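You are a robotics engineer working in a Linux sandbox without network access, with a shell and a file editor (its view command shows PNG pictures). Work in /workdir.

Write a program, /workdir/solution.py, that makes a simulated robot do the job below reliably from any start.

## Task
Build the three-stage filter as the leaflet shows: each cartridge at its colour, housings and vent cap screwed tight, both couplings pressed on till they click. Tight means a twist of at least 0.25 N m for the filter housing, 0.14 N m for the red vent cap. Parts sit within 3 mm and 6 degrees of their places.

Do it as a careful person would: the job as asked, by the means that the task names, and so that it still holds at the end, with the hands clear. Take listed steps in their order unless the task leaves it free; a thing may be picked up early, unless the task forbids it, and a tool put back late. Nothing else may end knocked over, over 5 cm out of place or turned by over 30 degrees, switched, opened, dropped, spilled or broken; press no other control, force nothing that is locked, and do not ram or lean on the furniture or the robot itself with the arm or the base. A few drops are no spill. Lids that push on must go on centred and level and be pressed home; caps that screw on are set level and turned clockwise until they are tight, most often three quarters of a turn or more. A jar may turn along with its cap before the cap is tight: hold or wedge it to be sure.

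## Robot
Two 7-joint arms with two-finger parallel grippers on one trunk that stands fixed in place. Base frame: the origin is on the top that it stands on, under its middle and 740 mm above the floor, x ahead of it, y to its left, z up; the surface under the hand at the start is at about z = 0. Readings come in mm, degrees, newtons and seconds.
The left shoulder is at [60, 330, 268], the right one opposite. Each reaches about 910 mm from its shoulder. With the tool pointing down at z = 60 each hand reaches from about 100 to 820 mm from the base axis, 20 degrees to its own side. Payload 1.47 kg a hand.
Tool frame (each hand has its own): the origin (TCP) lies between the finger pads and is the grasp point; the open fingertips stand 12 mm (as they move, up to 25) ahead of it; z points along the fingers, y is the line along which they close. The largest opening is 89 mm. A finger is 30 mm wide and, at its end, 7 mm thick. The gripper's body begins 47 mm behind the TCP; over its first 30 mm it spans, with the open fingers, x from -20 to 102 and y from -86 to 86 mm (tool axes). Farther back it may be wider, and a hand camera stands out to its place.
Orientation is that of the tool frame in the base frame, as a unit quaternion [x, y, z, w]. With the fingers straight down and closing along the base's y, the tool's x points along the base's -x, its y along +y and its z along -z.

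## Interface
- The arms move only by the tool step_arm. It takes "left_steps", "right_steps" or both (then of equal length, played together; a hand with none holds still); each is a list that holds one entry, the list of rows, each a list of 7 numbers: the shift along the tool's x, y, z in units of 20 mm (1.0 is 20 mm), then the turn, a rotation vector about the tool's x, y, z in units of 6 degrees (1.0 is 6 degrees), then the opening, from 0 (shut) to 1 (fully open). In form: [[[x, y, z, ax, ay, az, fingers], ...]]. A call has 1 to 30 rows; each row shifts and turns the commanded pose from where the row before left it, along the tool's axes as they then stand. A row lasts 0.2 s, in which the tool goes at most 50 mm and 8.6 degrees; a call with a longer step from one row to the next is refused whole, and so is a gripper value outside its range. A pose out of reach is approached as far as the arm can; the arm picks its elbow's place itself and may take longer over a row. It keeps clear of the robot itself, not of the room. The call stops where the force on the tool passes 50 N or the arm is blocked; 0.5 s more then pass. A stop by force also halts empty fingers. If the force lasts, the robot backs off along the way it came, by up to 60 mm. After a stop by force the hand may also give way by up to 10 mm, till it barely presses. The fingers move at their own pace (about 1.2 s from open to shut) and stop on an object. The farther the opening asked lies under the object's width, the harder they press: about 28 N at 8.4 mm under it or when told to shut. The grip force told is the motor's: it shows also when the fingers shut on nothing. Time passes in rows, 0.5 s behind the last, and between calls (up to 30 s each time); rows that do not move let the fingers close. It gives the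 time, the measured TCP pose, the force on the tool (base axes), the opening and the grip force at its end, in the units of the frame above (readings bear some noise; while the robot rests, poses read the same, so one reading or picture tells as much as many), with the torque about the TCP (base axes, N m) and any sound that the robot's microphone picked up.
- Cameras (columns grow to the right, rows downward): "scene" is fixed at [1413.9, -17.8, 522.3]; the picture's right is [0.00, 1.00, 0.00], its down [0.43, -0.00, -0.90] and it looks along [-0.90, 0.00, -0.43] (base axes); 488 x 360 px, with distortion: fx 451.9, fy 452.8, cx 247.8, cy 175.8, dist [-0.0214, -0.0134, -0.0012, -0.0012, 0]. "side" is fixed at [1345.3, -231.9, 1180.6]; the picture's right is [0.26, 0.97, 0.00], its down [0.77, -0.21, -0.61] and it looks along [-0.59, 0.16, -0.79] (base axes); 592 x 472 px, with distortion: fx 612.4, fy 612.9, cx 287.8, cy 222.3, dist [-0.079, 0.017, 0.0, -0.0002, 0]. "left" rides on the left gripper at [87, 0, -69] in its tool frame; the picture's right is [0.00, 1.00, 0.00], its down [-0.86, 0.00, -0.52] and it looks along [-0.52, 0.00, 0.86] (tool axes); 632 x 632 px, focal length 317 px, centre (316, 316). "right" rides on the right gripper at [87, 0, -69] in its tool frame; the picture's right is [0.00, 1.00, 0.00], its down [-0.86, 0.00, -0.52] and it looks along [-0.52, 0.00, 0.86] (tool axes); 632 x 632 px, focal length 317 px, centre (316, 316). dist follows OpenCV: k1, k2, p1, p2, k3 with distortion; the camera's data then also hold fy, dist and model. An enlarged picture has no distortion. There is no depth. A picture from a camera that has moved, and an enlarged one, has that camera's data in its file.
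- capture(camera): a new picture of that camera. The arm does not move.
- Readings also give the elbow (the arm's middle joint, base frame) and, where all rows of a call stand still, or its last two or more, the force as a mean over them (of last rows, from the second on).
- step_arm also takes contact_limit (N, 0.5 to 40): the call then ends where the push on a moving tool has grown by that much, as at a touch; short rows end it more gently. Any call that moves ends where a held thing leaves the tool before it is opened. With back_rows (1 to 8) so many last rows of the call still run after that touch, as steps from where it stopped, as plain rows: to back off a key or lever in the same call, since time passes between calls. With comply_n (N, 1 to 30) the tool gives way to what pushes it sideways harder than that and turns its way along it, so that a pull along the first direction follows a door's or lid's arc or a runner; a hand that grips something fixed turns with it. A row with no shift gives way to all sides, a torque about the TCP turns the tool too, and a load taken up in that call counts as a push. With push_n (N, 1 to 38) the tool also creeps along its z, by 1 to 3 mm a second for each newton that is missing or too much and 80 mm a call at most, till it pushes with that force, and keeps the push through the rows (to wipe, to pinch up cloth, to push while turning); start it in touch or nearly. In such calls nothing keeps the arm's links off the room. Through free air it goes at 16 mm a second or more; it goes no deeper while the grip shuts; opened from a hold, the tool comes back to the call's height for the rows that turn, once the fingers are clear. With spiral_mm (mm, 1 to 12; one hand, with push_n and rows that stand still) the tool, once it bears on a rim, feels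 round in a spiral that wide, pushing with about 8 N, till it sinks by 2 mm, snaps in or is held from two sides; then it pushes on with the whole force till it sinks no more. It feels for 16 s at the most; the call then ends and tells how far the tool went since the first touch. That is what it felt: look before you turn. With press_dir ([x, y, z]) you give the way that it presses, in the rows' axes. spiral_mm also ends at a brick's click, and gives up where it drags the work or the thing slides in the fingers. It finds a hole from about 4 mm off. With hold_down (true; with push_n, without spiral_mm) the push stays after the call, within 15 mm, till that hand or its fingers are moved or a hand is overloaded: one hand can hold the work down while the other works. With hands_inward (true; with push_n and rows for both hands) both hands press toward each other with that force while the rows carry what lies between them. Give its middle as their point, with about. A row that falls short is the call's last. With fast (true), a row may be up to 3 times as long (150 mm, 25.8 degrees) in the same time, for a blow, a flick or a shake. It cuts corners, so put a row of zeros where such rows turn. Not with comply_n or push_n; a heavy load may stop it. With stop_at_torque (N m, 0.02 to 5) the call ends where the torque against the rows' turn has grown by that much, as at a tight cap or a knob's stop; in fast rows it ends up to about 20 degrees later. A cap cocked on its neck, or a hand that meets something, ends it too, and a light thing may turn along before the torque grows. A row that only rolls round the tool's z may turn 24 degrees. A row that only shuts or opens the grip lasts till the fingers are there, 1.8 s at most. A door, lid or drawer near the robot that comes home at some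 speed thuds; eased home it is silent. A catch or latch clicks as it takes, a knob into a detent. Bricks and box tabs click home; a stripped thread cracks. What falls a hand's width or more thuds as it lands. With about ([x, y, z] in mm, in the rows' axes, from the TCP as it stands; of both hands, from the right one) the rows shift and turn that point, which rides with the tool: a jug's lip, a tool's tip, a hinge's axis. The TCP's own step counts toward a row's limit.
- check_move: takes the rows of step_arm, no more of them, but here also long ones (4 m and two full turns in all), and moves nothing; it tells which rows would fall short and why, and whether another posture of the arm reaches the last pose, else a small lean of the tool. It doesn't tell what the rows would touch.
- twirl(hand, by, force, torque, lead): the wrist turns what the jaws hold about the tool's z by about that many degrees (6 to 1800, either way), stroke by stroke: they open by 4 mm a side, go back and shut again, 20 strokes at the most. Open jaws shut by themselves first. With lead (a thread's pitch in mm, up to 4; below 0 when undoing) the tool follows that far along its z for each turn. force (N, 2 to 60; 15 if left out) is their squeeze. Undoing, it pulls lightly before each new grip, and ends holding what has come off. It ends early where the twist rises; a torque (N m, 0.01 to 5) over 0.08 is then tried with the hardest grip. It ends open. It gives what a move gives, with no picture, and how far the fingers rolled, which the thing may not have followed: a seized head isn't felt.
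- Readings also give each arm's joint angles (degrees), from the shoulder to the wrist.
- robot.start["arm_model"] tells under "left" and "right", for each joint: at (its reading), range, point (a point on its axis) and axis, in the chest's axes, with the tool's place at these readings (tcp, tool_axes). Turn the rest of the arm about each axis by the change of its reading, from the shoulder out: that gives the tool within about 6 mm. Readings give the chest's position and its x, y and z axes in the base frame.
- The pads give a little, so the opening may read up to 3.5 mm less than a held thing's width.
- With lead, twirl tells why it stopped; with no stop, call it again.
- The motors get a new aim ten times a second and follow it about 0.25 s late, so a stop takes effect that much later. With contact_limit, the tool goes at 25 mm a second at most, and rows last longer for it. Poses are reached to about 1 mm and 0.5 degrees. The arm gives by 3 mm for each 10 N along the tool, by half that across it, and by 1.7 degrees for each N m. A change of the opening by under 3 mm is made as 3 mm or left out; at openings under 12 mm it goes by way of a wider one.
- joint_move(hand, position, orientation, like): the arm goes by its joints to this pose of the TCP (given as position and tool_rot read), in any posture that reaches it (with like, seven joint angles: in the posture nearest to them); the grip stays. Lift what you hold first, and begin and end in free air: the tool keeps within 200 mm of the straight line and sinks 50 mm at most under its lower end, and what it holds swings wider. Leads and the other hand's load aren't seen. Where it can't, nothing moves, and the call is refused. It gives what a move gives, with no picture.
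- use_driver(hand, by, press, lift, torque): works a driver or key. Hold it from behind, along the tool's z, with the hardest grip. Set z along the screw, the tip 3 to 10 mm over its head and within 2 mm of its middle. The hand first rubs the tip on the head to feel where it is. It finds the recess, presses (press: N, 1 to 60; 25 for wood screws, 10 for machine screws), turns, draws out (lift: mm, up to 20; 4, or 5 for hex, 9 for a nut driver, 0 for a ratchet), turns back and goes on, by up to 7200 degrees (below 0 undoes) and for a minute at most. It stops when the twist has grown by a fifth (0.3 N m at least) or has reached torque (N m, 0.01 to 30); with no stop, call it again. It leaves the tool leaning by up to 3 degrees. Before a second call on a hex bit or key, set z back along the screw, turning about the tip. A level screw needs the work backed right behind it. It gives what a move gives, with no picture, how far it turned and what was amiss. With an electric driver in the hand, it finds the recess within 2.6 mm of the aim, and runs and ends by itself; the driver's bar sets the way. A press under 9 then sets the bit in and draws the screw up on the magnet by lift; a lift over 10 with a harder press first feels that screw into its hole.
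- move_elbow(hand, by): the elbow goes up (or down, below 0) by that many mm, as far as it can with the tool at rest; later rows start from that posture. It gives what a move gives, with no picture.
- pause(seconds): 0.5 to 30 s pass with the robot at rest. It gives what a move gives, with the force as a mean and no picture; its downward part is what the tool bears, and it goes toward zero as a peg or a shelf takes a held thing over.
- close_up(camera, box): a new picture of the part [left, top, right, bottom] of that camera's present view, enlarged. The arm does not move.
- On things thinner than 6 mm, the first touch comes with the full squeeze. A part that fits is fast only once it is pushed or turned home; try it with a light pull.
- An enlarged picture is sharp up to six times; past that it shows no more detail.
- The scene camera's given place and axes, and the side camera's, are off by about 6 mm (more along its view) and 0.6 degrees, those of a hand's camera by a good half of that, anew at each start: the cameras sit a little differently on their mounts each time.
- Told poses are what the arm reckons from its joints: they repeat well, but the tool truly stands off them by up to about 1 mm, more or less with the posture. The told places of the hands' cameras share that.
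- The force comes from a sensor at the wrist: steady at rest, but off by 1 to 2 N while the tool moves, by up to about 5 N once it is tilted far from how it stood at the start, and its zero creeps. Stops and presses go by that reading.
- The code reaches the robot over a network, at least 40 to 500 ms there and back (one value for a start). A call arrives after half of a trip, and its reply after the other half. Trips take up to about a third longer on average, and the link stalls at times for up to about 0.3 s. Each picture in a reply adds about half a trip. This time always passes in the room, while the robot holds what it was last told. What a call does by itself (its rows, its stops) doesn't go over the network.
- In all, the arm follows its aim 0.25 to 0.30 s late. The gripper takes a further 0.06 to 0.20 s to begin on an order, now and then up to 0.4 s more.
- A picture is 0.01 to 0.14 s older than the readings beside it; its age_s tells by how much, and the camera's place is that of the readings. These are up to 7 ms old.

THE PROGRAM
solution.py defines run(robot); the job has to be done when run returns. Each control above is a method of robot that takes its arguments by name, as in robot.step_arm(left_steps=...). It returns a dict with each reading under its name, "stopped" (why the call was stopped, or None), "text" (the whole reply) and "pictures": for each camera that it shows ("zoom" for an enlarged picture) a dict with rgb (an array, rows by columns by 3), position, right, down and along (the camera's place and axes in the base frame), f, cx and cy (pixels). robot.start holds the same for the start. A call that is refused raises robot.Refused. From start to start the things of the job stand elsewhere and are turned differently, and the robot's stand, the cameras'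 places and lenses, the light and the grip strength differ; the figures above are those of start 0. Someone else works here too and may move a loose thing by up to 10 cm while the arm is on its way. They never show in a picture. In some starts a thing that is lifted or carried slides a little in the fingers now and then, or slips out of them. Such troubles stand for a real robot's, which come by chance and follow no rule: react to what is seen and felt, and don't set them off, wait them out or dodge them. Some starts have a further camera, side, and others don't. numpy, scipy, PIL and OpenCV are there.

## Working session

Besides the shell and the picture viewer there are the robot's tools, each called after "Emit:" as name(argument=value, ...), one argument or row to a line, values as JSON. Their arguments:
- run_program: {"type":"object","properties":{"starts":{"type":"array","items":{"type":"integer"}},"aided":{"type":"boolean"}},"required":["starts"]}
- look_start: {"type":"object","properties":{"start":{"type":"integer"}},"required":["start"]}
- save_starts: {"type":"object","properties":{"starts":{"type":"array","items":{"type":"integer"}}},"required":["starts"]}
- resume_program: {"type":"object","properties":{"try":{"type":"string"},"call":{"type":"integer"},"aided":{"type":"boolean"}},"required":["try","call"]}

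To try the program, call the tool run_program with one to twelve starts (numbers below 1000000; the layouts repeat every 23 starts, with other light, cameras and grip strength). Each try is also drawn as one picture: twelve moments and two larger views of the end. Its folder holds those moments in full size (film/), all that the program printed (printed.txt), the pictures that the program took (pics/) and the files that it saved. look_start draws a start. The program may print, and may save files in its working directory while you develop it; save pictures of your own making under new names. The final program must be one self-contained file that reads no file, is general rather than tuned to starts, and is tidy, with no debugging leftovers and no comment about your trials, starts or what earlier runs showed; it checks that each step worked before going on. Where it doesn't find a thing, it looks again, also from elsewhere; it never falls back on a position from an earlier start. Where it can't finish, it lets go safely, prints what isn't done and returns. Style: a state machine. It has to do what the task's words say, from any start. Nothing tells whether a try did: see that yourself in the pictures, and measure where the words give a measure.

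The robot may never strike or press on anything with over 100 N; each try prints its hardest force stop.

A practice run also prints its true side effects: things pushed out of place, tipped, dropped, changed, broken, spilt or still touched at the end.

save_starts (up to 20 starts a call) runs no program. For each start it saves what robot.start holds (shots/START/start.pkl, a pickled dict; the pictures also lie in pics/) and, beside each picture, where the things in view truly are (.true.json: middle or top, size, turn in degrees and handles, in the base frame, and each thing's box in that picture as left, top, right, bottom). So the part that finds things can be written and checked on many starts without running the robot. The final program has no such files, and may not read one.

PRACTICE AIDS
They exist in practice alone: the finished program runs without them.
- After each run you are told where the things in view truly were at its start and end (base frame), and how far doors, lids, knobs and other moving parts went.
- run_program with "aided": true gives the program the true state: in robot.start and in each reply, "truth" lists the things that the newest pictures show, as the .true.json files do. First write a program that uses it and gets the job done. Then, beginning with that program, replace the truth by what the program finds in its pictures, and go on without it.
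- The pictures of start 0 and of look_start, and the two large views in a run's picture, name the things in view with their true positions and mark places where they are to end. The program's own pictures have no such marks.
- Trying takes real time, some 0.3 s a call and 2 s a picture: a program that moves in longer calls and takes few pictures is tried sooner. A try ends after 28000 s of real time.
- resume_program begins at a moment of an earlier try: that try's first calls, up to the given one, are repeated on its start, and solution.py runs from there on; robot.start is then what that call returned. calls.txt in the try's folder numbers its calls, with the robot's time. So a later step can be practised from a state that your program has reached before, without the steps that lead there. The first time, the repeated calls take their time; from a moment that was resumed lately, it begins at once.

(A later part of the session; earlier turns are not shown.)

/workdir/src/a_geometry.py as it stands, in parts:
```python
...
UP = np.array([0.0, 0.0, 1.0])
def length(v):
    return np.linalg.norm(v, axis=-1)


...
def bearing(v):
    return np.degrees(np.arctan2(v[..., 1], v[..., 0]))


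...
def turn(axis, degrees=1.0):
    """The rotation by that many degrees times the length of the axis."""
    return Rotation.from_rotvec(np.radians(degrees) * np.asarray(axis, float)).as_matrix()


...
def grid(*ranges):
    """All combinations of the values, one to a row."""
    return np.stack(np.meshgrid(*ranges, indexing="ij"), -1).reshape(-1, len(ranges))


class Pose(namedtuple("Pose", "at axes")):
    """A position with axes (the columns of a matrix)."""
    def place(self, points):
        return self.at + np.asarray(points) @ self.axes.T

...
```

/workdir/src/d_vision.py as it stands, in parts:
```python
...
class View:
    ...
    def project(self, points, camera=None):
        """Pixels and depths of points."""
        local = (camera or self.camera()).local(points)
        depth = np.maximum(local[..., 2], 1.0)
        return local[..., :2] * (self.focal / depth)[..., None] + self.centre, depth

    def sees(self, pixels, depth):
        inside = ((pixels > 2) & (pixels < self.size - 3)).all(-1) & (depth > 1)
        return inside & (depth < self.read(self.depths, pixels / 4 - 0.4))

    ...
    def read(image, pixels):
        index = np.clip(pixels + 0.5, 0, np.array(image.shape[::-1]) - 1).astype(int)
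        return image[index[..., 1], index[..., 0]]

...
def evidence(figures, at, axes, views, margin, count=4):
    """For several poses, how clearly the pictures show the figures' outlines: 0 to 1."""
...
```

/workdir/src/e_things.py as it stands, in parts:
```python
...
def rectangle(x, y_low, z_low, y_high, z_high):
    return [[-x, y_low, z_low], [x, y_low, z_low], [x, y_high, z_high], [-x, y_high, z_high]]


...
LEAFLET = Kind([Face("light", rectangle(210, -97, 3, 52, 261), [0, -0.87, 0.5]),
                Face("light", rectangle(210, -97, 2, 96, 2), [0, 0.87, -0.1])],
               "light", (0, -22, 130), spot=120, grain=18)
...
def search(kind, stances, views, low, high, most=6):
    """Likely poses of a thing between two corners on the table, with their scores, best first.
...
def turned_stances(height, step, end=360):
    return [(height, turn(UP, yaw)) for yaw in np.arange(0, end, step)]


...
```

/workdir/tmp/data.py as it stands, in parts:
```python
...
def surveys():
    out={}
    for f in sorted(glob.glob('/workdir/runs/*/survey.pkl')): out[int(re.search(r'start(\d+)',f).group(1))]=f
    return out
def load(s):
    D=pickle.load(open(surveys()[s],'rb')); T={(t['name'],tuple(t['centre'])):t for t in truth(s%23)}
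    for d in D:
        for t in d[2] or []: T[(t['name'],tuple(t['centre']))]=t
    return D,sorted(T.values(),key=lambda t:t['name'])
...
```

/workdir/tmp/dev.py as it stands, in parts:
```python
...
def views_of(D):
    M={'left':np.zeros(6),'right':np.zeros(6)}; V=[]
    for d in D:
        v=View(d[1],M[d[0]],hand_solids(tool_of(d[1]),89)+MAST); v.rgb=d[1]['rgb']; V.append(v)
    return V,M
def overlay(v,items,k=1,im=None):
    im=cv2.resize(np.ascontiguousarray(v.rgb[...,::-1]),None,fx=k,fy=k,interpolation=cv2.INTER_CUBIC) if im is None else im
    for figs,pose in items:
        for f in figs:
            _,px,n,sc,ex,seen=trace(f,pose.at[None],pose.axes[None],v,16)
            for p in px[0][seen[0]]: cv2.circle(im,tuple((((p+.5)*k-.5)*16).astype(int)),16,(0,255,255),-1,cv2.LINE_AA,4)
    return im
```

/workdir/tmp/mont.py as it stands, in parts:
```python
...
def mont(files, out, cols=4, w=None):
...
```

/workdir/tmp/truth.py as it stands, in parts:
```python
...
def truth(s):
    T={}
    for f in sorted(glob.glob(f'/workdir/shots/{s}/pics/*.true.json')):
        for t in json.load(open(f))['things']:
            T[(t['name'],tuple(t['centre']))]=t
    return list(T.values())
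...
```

```bash
cd /workdir; cat src/e_things.py tmp/dev.py tmp/data.py tmp/t1.py tmp/t_survey.py tmp/build.sh
```

```text
# ---------------------------------------------------------------- the things of the job

class Kind:
    """What a sort of thing looks like. The key is a colour that marks it, round the anchor."""

    def __init__(self, figures, key, anchor=(0, 0, 0), spot=20.0, grain=6.0, radius=0.0, height=0.0):
        self.figures, self.key, self.anchor = figures, key, np.array(anchor, float)
        self.spot, self.grain, self.radius, self.height = spot, grain, radius, height


def rectangle(x, y_low, z_low, y_high, z_high):
    return [[-x, y_low, z_low], [x, y_low, z_low], [x, y_high, z_high], [-x, y_high, z_high]]


OPEN = (False, False)
VENT = (157.0, 20.0)
NIPPLES = {"blue": (-200.0, -12.0), "green": (200.0, -12.0)}
BOSSES = {"white": (-90.0, 0.0), "black": (0.0, 0.0), "orange": (90.0, 0.0)}

FITTINGS = [Band("red", 36, 46, 7.75, offset=VENT), Band("brass", 46, 55, 2.75, offset=VENT)]
for name, offset in NIPPLES.items():
    FITTINGS += [Band(name, 36, 38.5, 12.75, offset=offset), Band("brass", 38.5, 55, 5.75, offset=offset)]

MANIFOLD = Kind([Face("light", rectangle(223, -37, 35, 37, 35), UP)] + FITTINGS,
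                "inlet", (*NIPPLES["blue"], 42), spot=14, grain=8)
LEAFLET = Kind([Face("light", rectangle(210, -97, 3, 52, 261), [0, -0.87, 0.5]),
                Face("light", rectangle(210, -97, 2, 96, 2), [0, 0.87, -0.1])],
               "light", (0, -22, 130), spot=120, grain=18)
BOARD = Kind([Face("wood", rectangle(125, -35, 8, 35, 8), UP)], "wood", (0, 0, 10), spot=50, grain=8)
CAP = Kind([Band("red", -3, 10, 12.5)], "red", (0, 0, 4), spot=20, grain=5, radius=12.5, height=20)
RING = Kind([Band("red", -2.5, 2.5, 29)], "red", spot=55, grain=5, radius=29, height=5)
HOUSING = Kind([Band("blue", -57, -43, 27.4, (True, False)), Band("blue", 41, 57, 28.5)],
               "blue", spot=60, grain=8, radius=28.5, height=114)
CARTRIDGES = {
    name: Kind([Band(colour, -38, 38, 17, OPEN), Band("light", 41, 42, 17.5, faces=1),
                Band("light", -42, -41, 17.5, faces=-1)], colour, spot=30, radius=17.5, height=84)
    for name, colour in (("white", "cream"), ("black", "dark"), ("orange", "orange"))
}
COUPLINGS = {
    name: Kind([Band(name, -23.5, -0.5, 12.5, (True, False)), Band("dark", 8, 23.5, 5.5, (False, True))],
               name, (0, 0, -12), spot=20, grain=5, radius=12.5, height=47)
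    for name in NIPPLES
}


def search(kind, stances, views, low, high, most=6):
    """Likely poses of a thing between two corners on the table, with their scores, best first.
    A stance is a height with axes."""
    found = []
    xs, ys = (np.arange(a, b, kind.grain) for a, b in zip(low, high))
    cells = grid(xs, ys, [0.0])
    for height, group in itertools.groupby(stances, lambda stance: stance[0]):
        axes = np.array([stance[1] for stance in group])
        anchors = axes @ kind.anchor
        total, seen = 0.0, 0.3
        for view in views:
            pixels, depth = view.project(cells + UP * (height + anchors[0, 2]))
            shown = view.sees(pixels, depth)
            total, seen = total + view.read(view.map(kind.key), pixels) * shown, seen + shown
        plan = (total / seen).reshape(len(xs), len(ys))
        blob = kind.spot / kind.grain / 3
        peaks = cv2.GaussianBlur(plan, (0, 0), blob) - cv2.GaussianBlur(plan, (0, 0), 3 * blob)
        spots = cells[np.argsort(-peaks.ravel())[:max(60, min(1500, 9000 // len(axes)))]]
        at = (spots[:, None] - level(anchors) + UP * height).reshape(-1, 3)
        all_axes = np.tile(axes, (len(spots), 1, 1))
        scores = evidence(kind.figures, at, all_axes, views, 0.8 * kind.grain, 3)
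        for _ in range(most):
            best = scores.argmax()
            found.append((scores[best], Pose(at[best], all_axes[best])))
            alike = np.abs(all_axes - all_axes[best]).max((1, 2)) < 0.7
            scores[alike & (length(at - at[best]) < kind.spot)] = -1
    found.sort(key=lambda entry: -entry[0])
    results = []
    for _, pose in found[:2 * most]:
        g = kind.grain
        pose = adjust(kind.figures, pose, views, freedom(shift=2 * g, spin=15), [1.5 * g, 0.7 * g])
        score = evidence(kind.figures, pose.at[None], pose.axes[None], views, 0.5 * g, 8)[0]
        results.append((score, pose))
    return sorted(results, key=lambda entry: -entry[0])


def turned_stances(height, step, end=360):
    return [(height, turn(UP, yaw)) for yaw in np.arange(0, end, step)]


def resting_stances(kind):
    """The ways in which a round part can rest on the table."""
    standing = [(kind.height / 2, np.eye(3))]
    return standing + [(kind.radius, frame(heading(yaw))) for yaw in range(0, 360, 20)]


import sys,glob; sys.path.insert(0,'/workdir/tmp')
import numpy as np,time
np.set_printoptions(precision=1,suppress=True,linewidth=170)
exec(compile(''.join(open(f).read() for f in sorted(glob.glob('/workdir/src/*.py'))),'SRC','exec'))
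import data
from mont import mont
def tool_of(p):
    A=np.array([p['right'],p['down'],p['along']]).T; C=np.array([[0,1,0],[-.8555,0,-.5177],[-.5177,0,.8555]]).T; R=A@C.T
    return Pose(np.array(p['position'])-R@LENS,R)
def views_of(D):
    M={'left':np.zeros(6),'right':np.zeros(6)}; V=[]
    for d in D:
        v=View(d[1],M[d[0]],hand_solids(tool_of(d[1]),89)+MAST); v.rgb=d[1]['rgb']; V.append(v)
    return V,M
def overlay(v,items,k=1,im=None):
    im=cv2.resize(np.ascontiguousarray(v.rgb[...,::-1]),None,fx=k,fy=k,interpolation=cv2.INTER_CUBIC) if im is None else im
    for figs,pose in items:
        for f in figs:
            _,px,n,sc,ex,seen=trace(f,pose.at[None],pose.axes[None],v,16)
            for p in px[0][seen[0]]: cv2.circle(im,tuple((((p+.5)*k-.5)*16).astype(int)),16,(0,255,255),-1,cv2.LINE_AA,4)
    return im
import pickle,glob,numpy as np,sys,re
sys.path.insert(0,'/workdir/tmp')
from truth import truth
def surveys():
    out={}
    for f in sorted(glob.glob('/workdir/runs/*/survey.pkl')): out[int(re.search(r'start(\d+)',f).group(1))]=f
    return out
def load(s):
    D=pickle.load(open(surveys()[s],'rb')); T={(t['name'],tuple(t['centre'])):t for t in truth(s%23)}
    for d in D:
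        for t in d[2] or []: T[(t['name'],tuple(t['centre']))]=t
    return D,sorted(T.values(),key=lambda t:t['name'])
def proj(j,P):
    Y=(np.array(P,float)-np.array(j['position']))@np.array([j['right'],j['down'],j['along']]).T
    return Y[...,:2]/Y[...,2:]*j['f']+[j['cx']-.5,j['cy']-.5]
from dev import *
for s in data.surveys():
    D,T=data.load(s); t0=time.time(); V,M=views_of(D); t1=time.time()
    r=search(MANIFOLD,turned_stances(0,2.5),V,(-250,-700),(1050,700),2); t2=time.time()
    l=search(LEAFLET,turned_stances(0,8),V,(-250,-700),(1050,700),2); t3=time.time()
    t=[t for t in T if 'leaf' in t['name']][0]
    print(s,'M',r[0][1].at[:2],round(bearing(r[0][1].axes[:,0]),1),np.array([x[0]*100 for x in r]),'L',l[0][1].at[:2]-t['centre'][:2],round(bearing(l[0][1].axes[:,0])-t['yaw'],1),np.array([x[0]*100 for x in l]),np.array([t1-t0,t2-t1,t3-t2]))
import time,pickle
LENS=np.array([87.,0,-69]); SIGHT=np.array([-np.sin(np.radians(13)),0,np.cos(np.radians(13))])
def viewing(eye,target,roll):
    eye=np.array(eye,float); axes=frame(np.array(target)-eye,heading(roll-90))@frame(SIGHT,[0,1,0]).T
    return Pose(eye-axes@LENS,axes)
VIEWS=[((300,190,590),(90,170,0)),((470,230,590),(450,200,0)),((640,230,540),(800,180,0))]
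def run(robot):
    rd=dict(robot.start); arms=[Arm(robot,s,rd) for s in('left','right')]
    tall=box(WORLD,[-300,-900,0],[1200,900,290])
    out=[]
    for a in arms:
        p=a.pose; d=level(p.at-a.linkage.shoulder)
        if p.at[2]<330: a.go(p.shifted(UP*(330-p.at[2])))
        a.go(Pose(level(a.linkage.shoulder)+unit(d)*min(length(d),450)+UP*420,p.axes))
    for a,o in(arms,arms[::-1]):
        k=np.array([1,1 if a.side=='left' else -1,1])
        for eye,t in VIEWS+[((420,500,560),(430,430,0))]:
            sol=[TABLE,tall]+MAST+o.linkage.solids(o.joints)
            r=a.posture_for([viewing(eye*k,t*k,0)],hand_balls(89),sol,near=a.joints)
            if r is None: print('no',eye); continue
            t0=rd['t']; a.travel(r[0],sol); a.call('pause',seconds=.5)
            c=robot.capture(camera=a.side); out.append((a.side,c['pictures'][a.side],c.get('truth'),{k:v for k,v in rd.items() if k not in('pictures','truth')}))
    pickle.dump(out,open('survey.pkl','wb'))
#!/bin/bash
# usage: build.sh [extra files] ; concatenates src and extras into solution.py
cd /workdir; cat src/*.py "$@" > solution.py; python3 -m py_compile solution.py && rm -rf __pycache__
```

```bash
cd /workdir; cat tmp/truth.py tmp/mont.py tmp/ringx.py tmp/hx.py; python3 - <<'E'
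import sys; sys.path.insert(0,'tmp')
from truth import truth
for t in truth(0): print(t)
E
ls runs | tail -30; ls shots | head -50 | tr '\n' ' '
```

```text
import json,glob
def truth(s):
    T={}
    for f in sorted(glob.glob(f'/workdir/shots/{s}/pics/*.true.json')):
        for t in json.load(open(f))['things']:
            T[(t['name'],tuple(t['centre']))]=t
    return list(T.values())
if __name__=='__main__':
    for s in range(25):
        print('==',s, '; '.join(f"{t['name'].replace('cartridge','c').replace('hose coupling','cp').replace('filter ','')} {[int(v) for v in t['centre']]} y{int(t['yaw'])}{' T' if t['tilt'] else ''}" for t in sorted(truth(s),key=lambda t:t['name']) if 'ring' not in t['name']))
    S=set()
    for s in range(40):
        for t in truth(s): S.add((t['name'],tuple(t['size']),t['tilt'],tuple(t['foot_top_z'])))
    for x in sorted(S): print(x)
import sys, cv2, numpy as np
def mont(files, out, cols=4, w=None):
    ims=[cv2.imread(f) if isinstance(f,str) else f for f in files]
    ims=[i for i in ims if i is not None]
    if w: ims=[cv2.resize(i,(w,int(i.shape[0]*w/i.shape[1])),interpolation=cv2.INTER_AREA if i.shape[1]>w else cv2.INTER_CUBIC) for i in ims]
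    H=max(i.shape[0] for i in ims); W=max(i.shape[1] for i in ims)
    rows=(len(ims)+cols-1)//cols
    M=np.zeros((rows*H,cols*W,3),np.uint8)
    for k,i in enumerate(ims):
        M[(k//cols)*H:(k//cols)*H+i.shape[0],(k%cols)*W:(k%cols)*W+i.shape[1]]=i
    cv2.imwrite(out,M)
if __name__=='__main__':
    mont(sys.argv[4:],sys.argv[1],int(sys.argv[2]),int(sys.argv[3]) or None)
def near(a,name,c):
    T=sorted([t for t in a.last['truth'] if name in t['name']],key=lambda t:np.linalg.norm(np.array(t['centre'][:2])-c[:2]))[0]
    print('     TRUE',name,T['centre'],T['yaw'],T['tilt'],T['foot_top_z']); return np.array(T['centre']),T['tilt']
def rv(ax,deg): return Rot.from_rotvec(np.array(ax)*np.radians(deg)).as_matrix()
def ringx(a,h,c,b,rel):
    ring=lambda c:near(a,'ring',c)
    c=np.array([*c,20.5]); R=down(84); s=R[:,1]*np.sign(R[0,1])
    a.grip(h,66/89); a.jm(h,[*c[:2],110],R); a.zoom(h,c,50); c[:2]=ring(c)[0][:2]-[.5,0]
    a.go(h,[*c[:2],15.5+tip(58)],R,v=15); a.grip(h,52/89)
    p0,R0=a.pose(h); piv=c+s*25-[0,0,2.5]; ax=np.cross([0,0,1],s)
    M=rv(ax,13); p1=piv+M@(p0-piv)-[0,0,.4]
    a.go(h,p1,M@R0,v=2,w=2.5)
    a.go(h,p1+s*10-[0,0,4],M@R0,v=2); a.zoom(h,c,50); ring(c)
    a.grip(h,64/89); a.zoom(h,c,50); c1,t=ring(c)
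    along(a,h,[0,0,1],24,8); a.grip(h,24/89)
    R1=rv(ax,t-rel)@R
    sd=R1[:,1]*np.sign(R1[0,1])
    edge=np.array([*(c1[:2]-[.5,0]),22.])-s*(15.3)
    p=edge-sd*6.5-R1[:,2]*tip(12)
    a.go(h,p+[0,0,15],R1,v=10,w=4); a.go(h,p+[0,0,3],R1,v=3); along(a,h,[0,0,-1],4,.25,contact_limit=.8); print('want',p)
    a.grip(h,0); a.zoom(h,c,50); ring(c)
    along(a,h,[0,0,1],80,8); a.zoom(h,c+[0,0,80],50); c2,t2=ring(c)
    p2,R2=a.pose(h); off=R2.T@(c2-[.7,0,0]-p2); print('off',off)
    R3=rv(ax,-t2)@R2
    B=np.array([b,40.55,52+2.5])
    a.go(h,B+[0,0,40]-R3@off,R3,v=20); a.go(h,B+[0,0,4]-R3@off,R3,v=6,contact_limit=2); a.zoom(h,B,50); ring(B)
    along(a,h,[0,0,-1],7.5,.5,contact_limit=1); a.zoom(h,B,50); ring(B)
    a.grip(h,16/89); a.zoom(h,B-[0,0,10],50); ring(B)
    along(a,h,[0,0,1],60,15)
def bluepts(a,h,c,half,z):
    P=a.zoom(h,c,half)['pictures']['zoom']; I=np.log(P['rgb'].astype(float)+8)
    v,u=np.nonzero(I[...,2]-I[...,0]>.55)
    d=np.outer((u+.5-P['cx'])/P['f'],P['right'])+np.outer((v+.5-P['cy'])/P['f'],P['down'])+P['along']
    o=np.array(P['position']); return (o+d*((z-o[2])/d[:,2])[:,None])[:,:2]
def grasp(ax,al,side):
    z=-np.array([0,0,1.])*np.cos(np.radians(al))-ax*np.sin(np.radians(al)); y=np.cross(ax,[0,0,1.])*side
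    return np.stack([np.cross(y,z),y,z],1)
def upright(R,ax,head):
    y=np.cross(ax,[0,0,1.]); R=rv(y,90)@R
    cur=np.degrees(np.arctan2(R[1,2],R[0,2])); return Rz(head-cur)@R
{'name': 'red seal ring', 'centre': [430.0, -57.0, 21.0], 'size': [58.0, 58.0, 5.0], 'yaw': -6.0, 'tilt': 0, 'foot_top_z': [18.0, 23.0], 'box': [253, 199, 278, 220]}
{'name': 'white sediment cartridge', 'centre': [168.0, -73.0, 42.0], 'size': [35.0, 35.0, 84.0], 'yaw': 154.0, 'tilt': 0, 'foot_top_z': [0.0, 84.0], 'box': [228, 116, 244, 147]}
{'name': 'red seal ring', 'centre': [515.0, -66.0, 21.0], 'size': [58.0, 58.0, 5.0], 'yaw': -6.0, 'tilt': 0, 'foot_top_z': [18.0, 23.0], 'box': [258, 227, 283, 248]}
{'name': 'black carbon cartridge', 'centre': [345.0, -19.0, 42.0], 'size': [35.0, 35.0, 84.0], 'yaw': 165.0, 'tilt': 0, 'foot_top_z': [0.0, 84.0], 'box': [265, 159, 280, 191]}
{'name': 'red seal ring', 'centre': [599.0, -75.0, 21.0], 'size': [58.0, 58.0, 5.0], 'yaw': -6.0, 'tilt': 0, 'foot_top_z': [18.0, 23.0], 'box': [262, 256, 288, 279]}
{'name': 'orange ceramic cartridge', 'centre': [247.0, -98.0, 42.0], 'size': [35.0, 35.0, 84.0], 'yaw': -162.0, 'tilt': 0, 'foot_top_z': [0.0, 84.0], 'box': [225, 138, 241, 170]}
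{'name': 'filter housing', 'centre': [857.0, 59.0, 29.0], 'size': [57.0, 57.0, 114.0], 'yaw': -76.0, 'tilt': 90, 'foot_top_z': [0.0, 57.0], 'box': [339, 330, 401, 374]}
{'name': 'filter housing', 'centre': [871.0, -83.0, 29.0], 'size': [57.0, 57.0, 114.0], 'yaw': -77.0, 'tilt': 90, 'foot_top_z': [0.0, 57.0], 'box': [274, 353, 337, 398]}
{'name': 'filter housing', 'centre': [745.0, -193.0, 29.0], 'size': [57.0, 57.0, 114.0], 'yaw': 42.0, 'tilt': 90, 'foot_top_z': [0.0, 57.0], 'box': [210, 307, 267, 361]}
{'name': 'blue hose coupling', 'centre': [197.0, 36.0, 13.0], 'size': [25.0, 25.0, 47.0], 'yaw': 46.0, 'tilt': 90, 'foot_top_z': [0.0, 25.0], 'box': [269, 132, 287, 144]}
{'name': 'green hose coupling', 'centre': [188.0, 241.0, 13.0], 'size': [25.0, 25.0, 47.0], 'yaw': -109.0, 'tilt': 90, 'foot_top_z': [0.0, 25.0], 'box': [341, 119, 359, 128]}
{'name': 'red vent cap', 'centre': [600.0, -209.0, 10.0], 'size': [25.0, 25.0, 20.0], 'yaw': -119.0, 'tilt': 0, 'foot_top_z': [0.0, 20.0], 'box': [212, 277, 224, 288]}
{'name': 'filter leaflet', 'centre': [615.0, 300.0, 133.0], 'size': [420.0, 193.0, 265.0], 'yaw': 12.0, 'tilt': 0, 'foot_top_z': [0.0, 265.0], 'box': [350, 98, 542, 329]}
{'name': 'seal board', 'centre': [515.0, -66.0, 11.0], 'size': [250.0, 70.0, 22.0], 'yaw': -6.0, 'tilt': 0, 'foot_top_z': [0.0, 22.0], 'box': [250, 199, 293, 288]}
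013_start0
014_start0
015_start0
016_start0
017_start0
018_start0
019_start0
020_start0
021_start0
022_start0
023_start0
024_start0
025_start0
026_start0
027_start15
027_start2
027_start8
028_start5
029_start23
029_start24
029_start26
029_start27
029_start28
029_start29
029_start30
029_start32
029_start33
029_start34
029_start35
029_start36
0 1 10 11 12 13 14 15 16 17 18 19 2 20 21 22 23 24 25 26 27 28 29 3 30 31 32 33 34 35 36 37 38 39 4 5 6 7 8 9 
```

View /workdir/start0/pics/000_side.png

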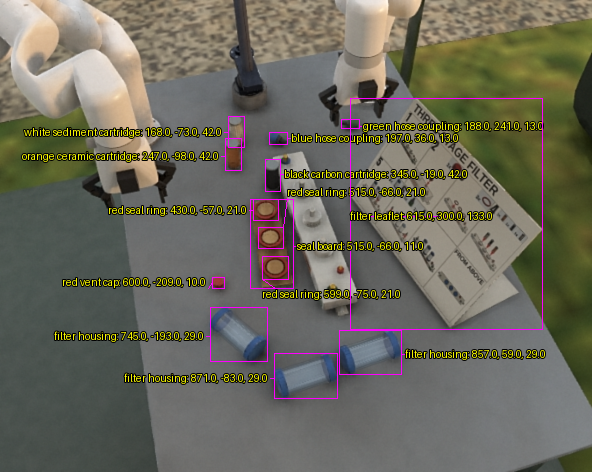

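```bash
cd /workdir; cat > tmp/plans.py <<'E'
from dev import *
from truth import truth
MP={15:(277,155,-135),2:(501,8,180),8:(306,-181,-45),0:(500,40,0),1:(450,38,0),7:(450,38,0),9:(450,38,0),11:(450,38,0),12:(445,36,0),13:(445,36,0),3:(500,-10,0),4:(500,-10,0),5:(500,-10,0),6:(500,-10,0),10:(500,-10,0)}
ims=[]
for s in range(23):
    k=.3; im=np.full((int(1250*k),int(1300*k),3),235,np.uint8)
    P=lambda p:(int((650-p[1])*k),int((1000-p[0])*k))
    def rect(c,yaw,a,b,col,t=1):
        R=turn(UP,yaw); cv2.polylines(im,[np.array([P(np.array([*c[:2],0])+R@[i*a,j*b,0]) for i,j in((1,1),(1,-1),(-1,-1),(-1,1))])],True,col,t,cv2.LINE_AA)
    for p,r in(((0,0),47),((60,330),66),((60,-330),66)): cv2.circle(im,P(p),int(r*k),(90,90,90),-1)
    if s in MP: rect(MP[s],MP[s][2],247,39,(0,0,0),2)
    T=truth(s)
    if s in data.surveys(): T=data.load(s)[1]
    if s+23 in data.surveys(): T=data.load(s+23)[1]
    for t in T:
        n=t['name']; c=t['centre']
        col=(200,0,0) if 'hous' in n or 'blue' in n else (0,150,0) if 'green' in n else (0,0,220) if 'red' in n else (0,140,255) if 'orange' in n else (0,0,0) if 'black' in n else (130,130,130)
        if 'leaf' in n or 'board' in n: rect(c,t['yaw'],t['size'][0]/2,t['size'][1]/2,col)
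        elif t['tilt']>45: rect(c,t['yaw']+90,t['size'][2]/2,t['size'][0]/2,col)
        else: cv2.circle(im,P(c),int(t['size'][0]/2*k),col,-1 if 'ring' not in n else 1)
    cv2.putText(im,f'{s} n={len(T)}',(5,20),0,.6,(0,0,0),2); cv2.rectangle(im,(0,0),im.shape[1::-1],(0,0,0),1)
    ims.append(im)
mont(ims,'/workdir/tmp/plans.png',5)
E
python3 tmp/plans.py; ls runs/029_start23/pics | head; ls runs/00*/pics | head -60
```

```text
000_left.json
000_left.png
000_right.json
000_right.png
000_scene.json
000_scene.png
000_side.json
000_side.png
010_left.json
010_left.png
runs/003_start0/pics:
000_left.json
000_left.png
000_right.json
000_right.png
000_scene.json
000_scene.png
000_side.json
000_side.png
001_zoom.json
001_zoom.png
002_zoom.json
002_zoom.png
003_zoom.json
003_zoom.png
004_zoom.json
004_zoom.png
005_zoom.json
005_zoom.png
006_zoom.json
006_zoom.png
007_zoom.json
007_zoom.png
008_zoom.json
008_zoom.png
009_zoom.json
009_zoom.png
010_zoom.json
010_zoom.png

runs/004_start0/pics:
000_left.json
000_left.png
000_right.json
000_right.png
000_scene.json
000_scene.png
000_side.json
000_side.png
005_right.json
005_right.png
006_zoom.json
006_zoom.png
007_zoom.json
007_zoom.png
008_zoom.json
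008_zoom.png
009_zoom.json
009_zoom.png
010_zoom.json
010_zoom.png
011_zoom.json
011_zoom.png
012_zoom.json
012_zoom.png
013_zoom.json
013_zoom.png

runs/005_start0/pics:
000_left.json
```

View /workdir/tmp/plans.png

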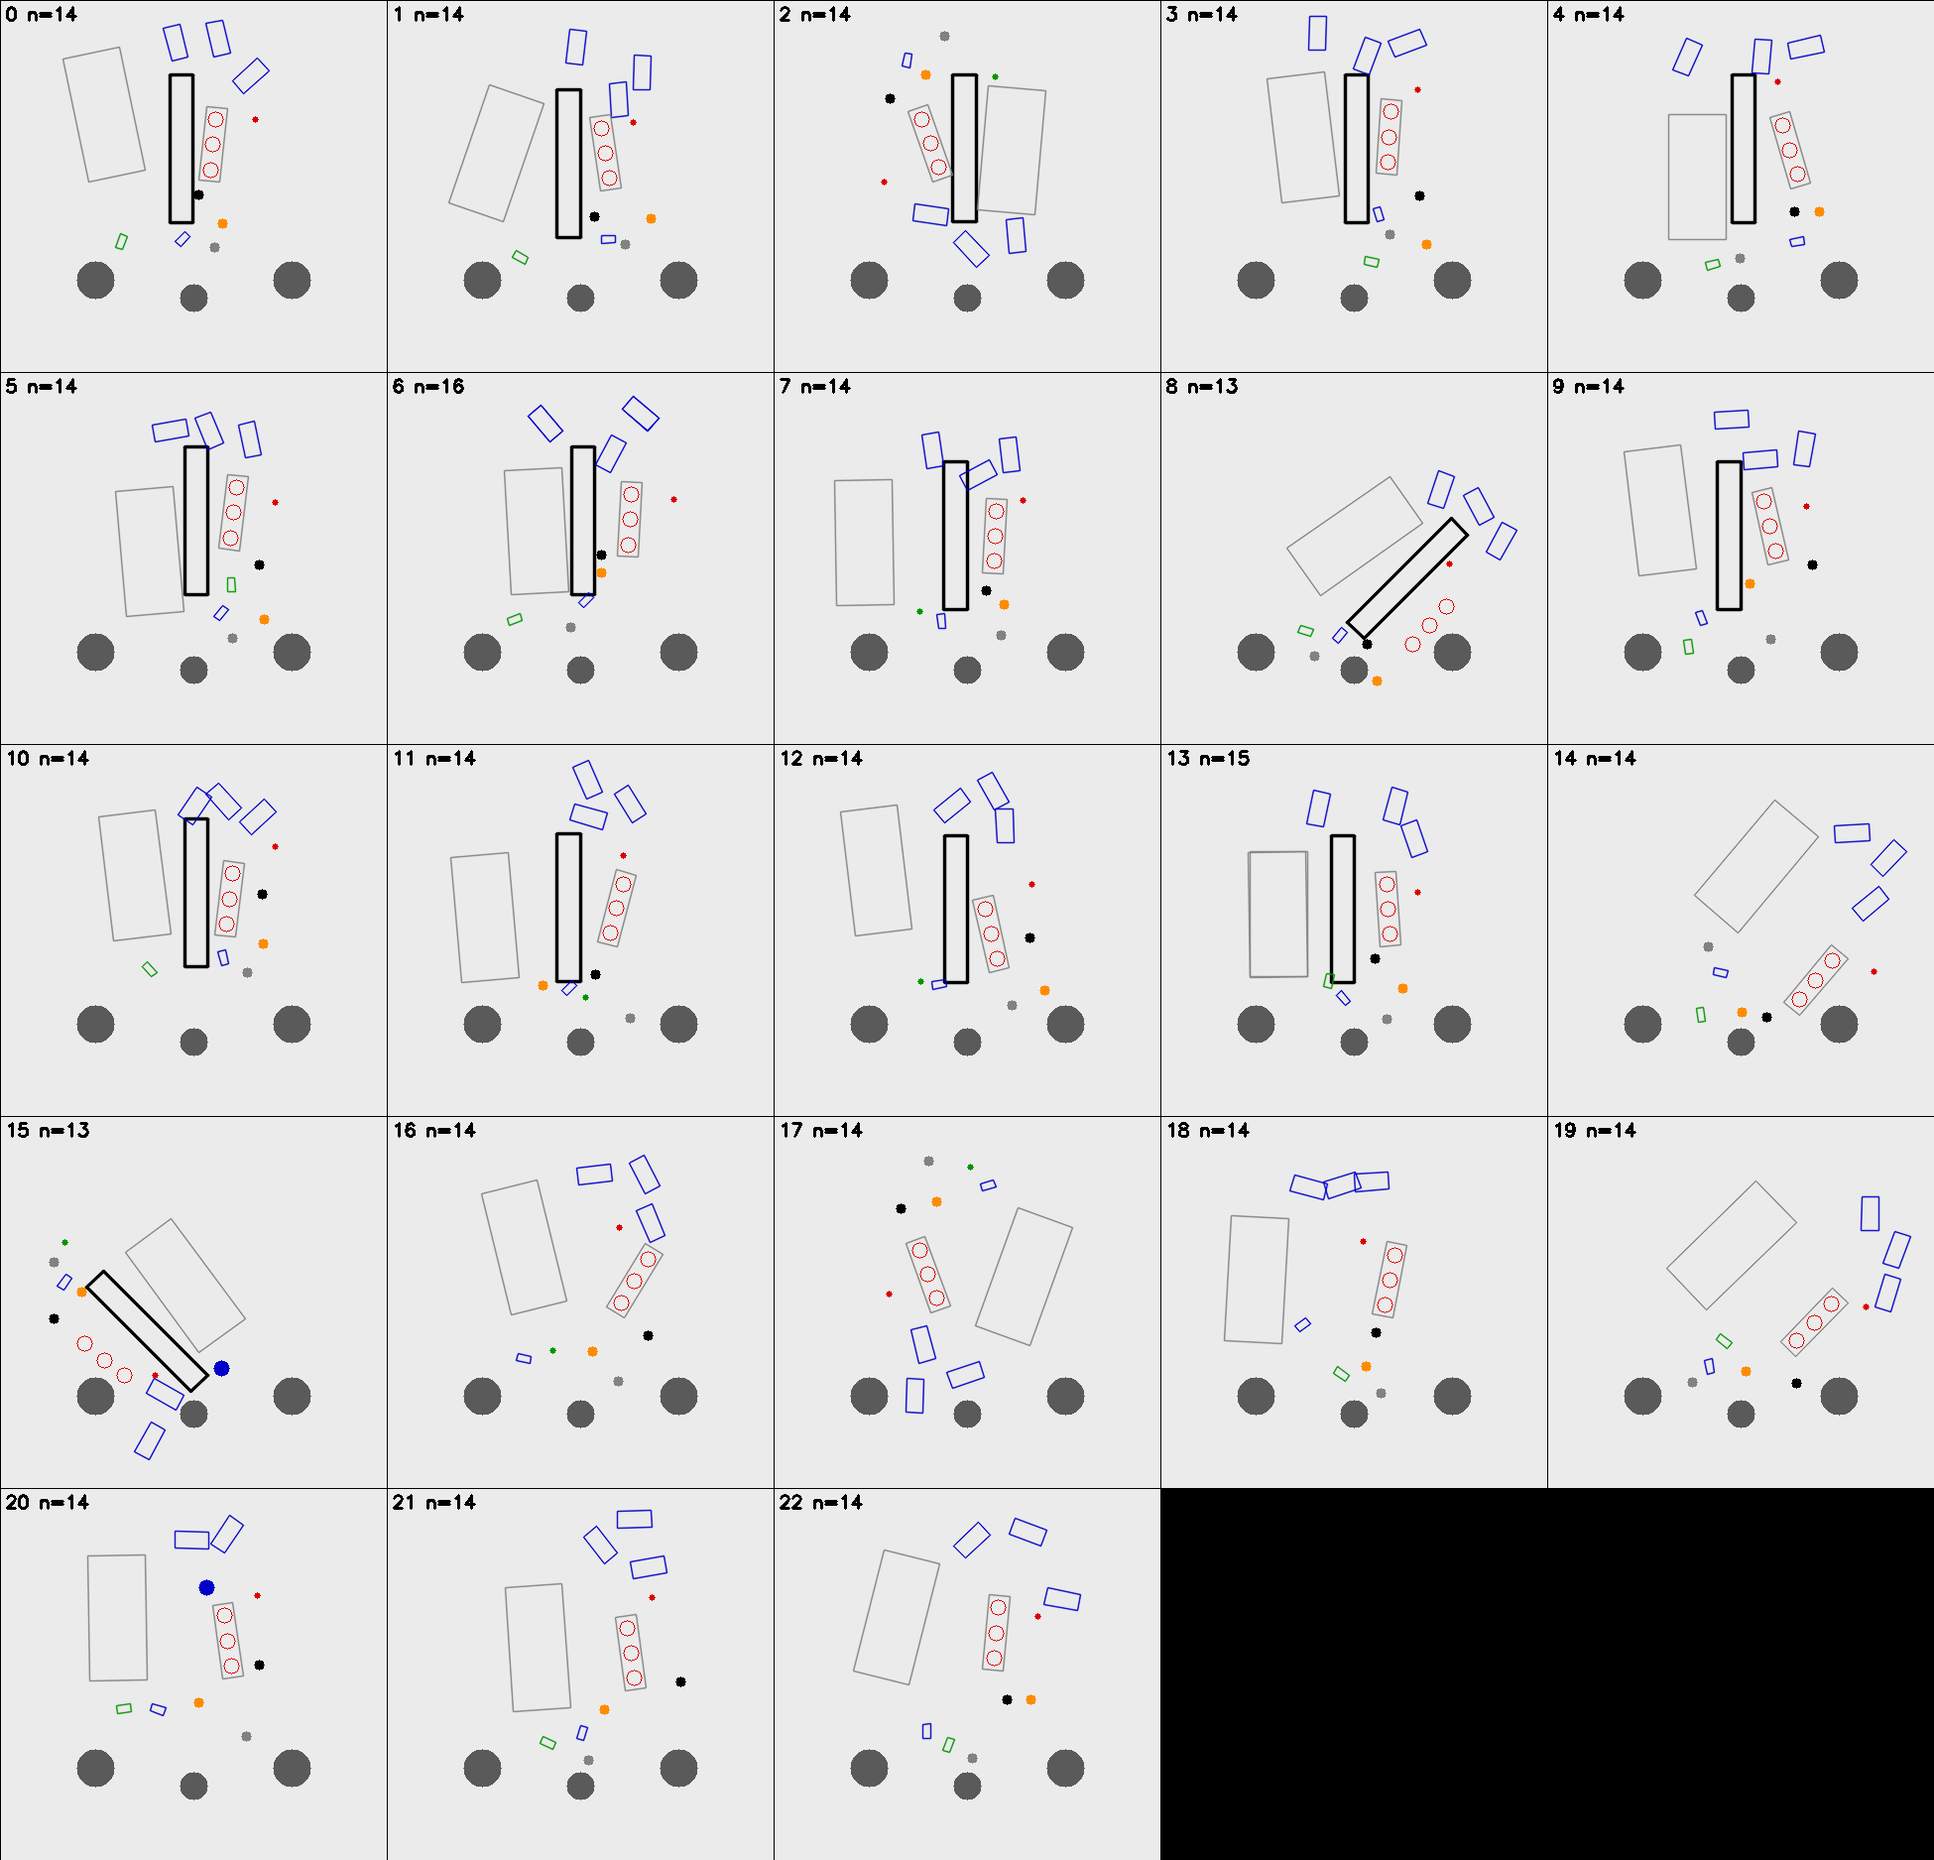

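```bash
cd /workdir; cat > tmp/t3.py <<'E'
from dev import *
import pickle
ims=[];MP={}
for s in data.surveys():
    D,T=data.load(s); V,M=views_of(D)
    sc,m=search(MANIFOLD,turned_stances(0,2.5),V,(-250,-700),(1050,700),2)[0]
    MP[s]=(m.at,m.axes)
    # best view of top
    best=max(V,key=lambda v:v.sees(*v.project(m.place(grid(np.linspace(-200,200,9),[-30],[36])))).sum()*1e3-length(v.told.at-m.place([0,-150,36])))
    g=m.place(grid(np.arange(-250,250,.7),np.arange(50,-70,-.7),[36.])); n=len(np.arange(-250,250,.7))
    px=np.float32(best.project(g)[0]).reshape(n,-1,2).transpose(1,0,2)
    im=cv2.remap(np.ascontiguousarray(best.rgb[...,::-1]),px[...,0].copy(),px[...,1].copy(),cv2.INTER_CUBIC); cv2.putText(im,str(s),(5,20),0,.6,(0,255,255),2); ims.append(im)
pickle.dump(MP,open('/workdir/tmp/MP.pkl','wb'))
mont(ims,'/workdir/tmp/o.png',2)
E
cd tmp; python3 t3.py
```

```text
(no output)
```

View /workdir/tmp/o.png

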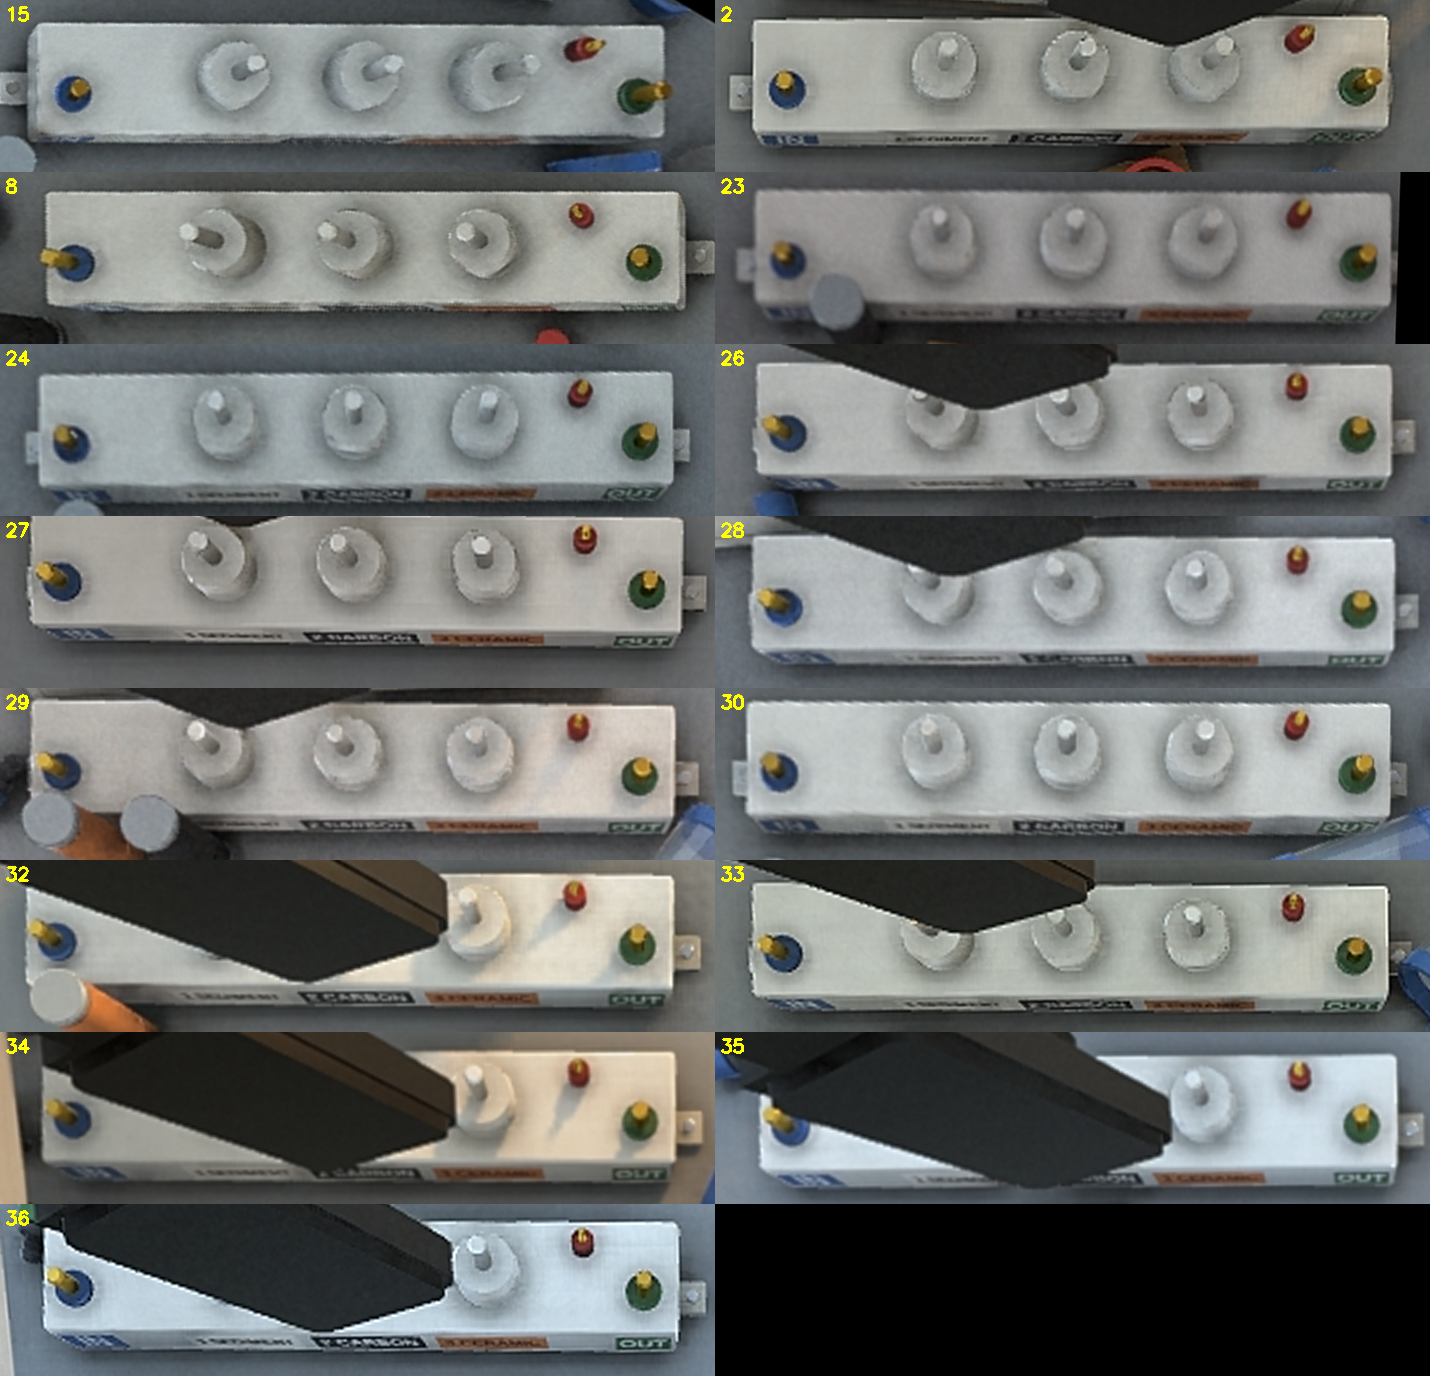

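```bash
cd /workdir; python3 - <<'E'
import re
s=open('src/e_things.py').read()
s=s.replace("def search(kind, stances, views, low, high, most=6):","def search(kind, stances, views, low, high, most=6, tries=9000):")
s=s.replace("[:max(60, min(1500, 9000 // len(axes)))]]","[:min(1500, tries // len(axes))]]")
open('src/e_things.py','w').write(s)
E
cat > tmp/t1.py <<'E'
from dev import *
for s in data.surveys():
    D,T=data.load(s); t0=time.time(); V,M=views_of(D); t2=time.time()
    l=search(LEAFLET,turned_stances(0,10),V,(-250,-700),(1050,700),2,50000); t3=time.time()
    t=[t for t in T if 'leaf' in t['name']][0]
    print(s,'L',l[0][1].at[:2]-t['centre'][:2],round(bearing(l[0][1].axes[:,0])-t['yaw'],1),np.array([x[0]*100 for x in l]),np.array([t3-t2]))
E
cd tmp; python3 t1.py
```

```text
15 L [-454.9  309.1] 9.0 [22.5 18.4] [4.2]
2 L [ 0.9 -1.1] 0.7 [55.8 40.4] [4.]
8 L [-5.5  2.4] -0.5 [65.3 39.6] [4.2]
23 L [2.6 0.9] 0.5 [52.3 31.5] [4.1]
24 L [ 1.5 -3.1] 0.3 [74.1 40. ] [4.2]
26 L [-2.6  0.2] -179.7 [42.1 14.7] [4.1]
27 L [ 1.2 18.2] 6.7 [36.  28.7] [4.1]
28 L [-8.2 34.3] 10.8 [28.2 25.1] [4.]
29 L [-595.9 -547.5] 157.5 [21.6 20.3] [4.1]
30 L [8.5 0.3] -0.3 [68.3 37.9] [4.6]
32 L [-526.    92.7] 172.9 [31.  29.2] [4.2]
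33 L [-3.5  1.7] -0.4 [60.2 48.9] [3.9]
34 L [ 2.4 -1.7] 0.2 [58.4 40.4] [3.7]
35 L [-4.7 -2.7] -0.3 [68.4 30.9] [4.]
36 L [ 0.5 -4.1] -1.2 [63.2 29.7] [4.1]
```

```bash
cd /workdir/tmp; cat > t2.py <<'E'
from dev import *
ims=[]
for s in (15,27,29,32):
    D,T=data.load(s); V,M=views_of(D)
    t=[t for t in T if 'leaf' in t['name']][0]; p=Pose(np.array([*t['centre'][:2],0]),turn(UP,t['yaw']))
    ev=[evidence(LEAFLET.figures,p.at[None],p.axes[None],[v],9,8)[0] for v in V]
    print(s,np.array(ev)*100,evidence(LEAFLET.figures,p.at[None],p.axes[None],V,9,8))
    for i in (0,1,2,4,5): ims.append(overlay(V[i],[(LEAFLET.figures,p)]))
mont(ims,'o.png',5,400)
E
python3 t2.py
```

```text
15 [61.9 60.9 46.5 62.6 65.9 59.7 68.7 51.4] [0.7]
27 [48.8 59.8 70.3 53.5 23.3 19.9 13.5 14. ] [0.5]
29 [43.7 56.7 61.7 52.8 31.3 32.2 19.   8.7] [0.5]
32 [36.3 38.9 42.6 36.2 38.3 50.9 34.2 33.2] [0.5]
```

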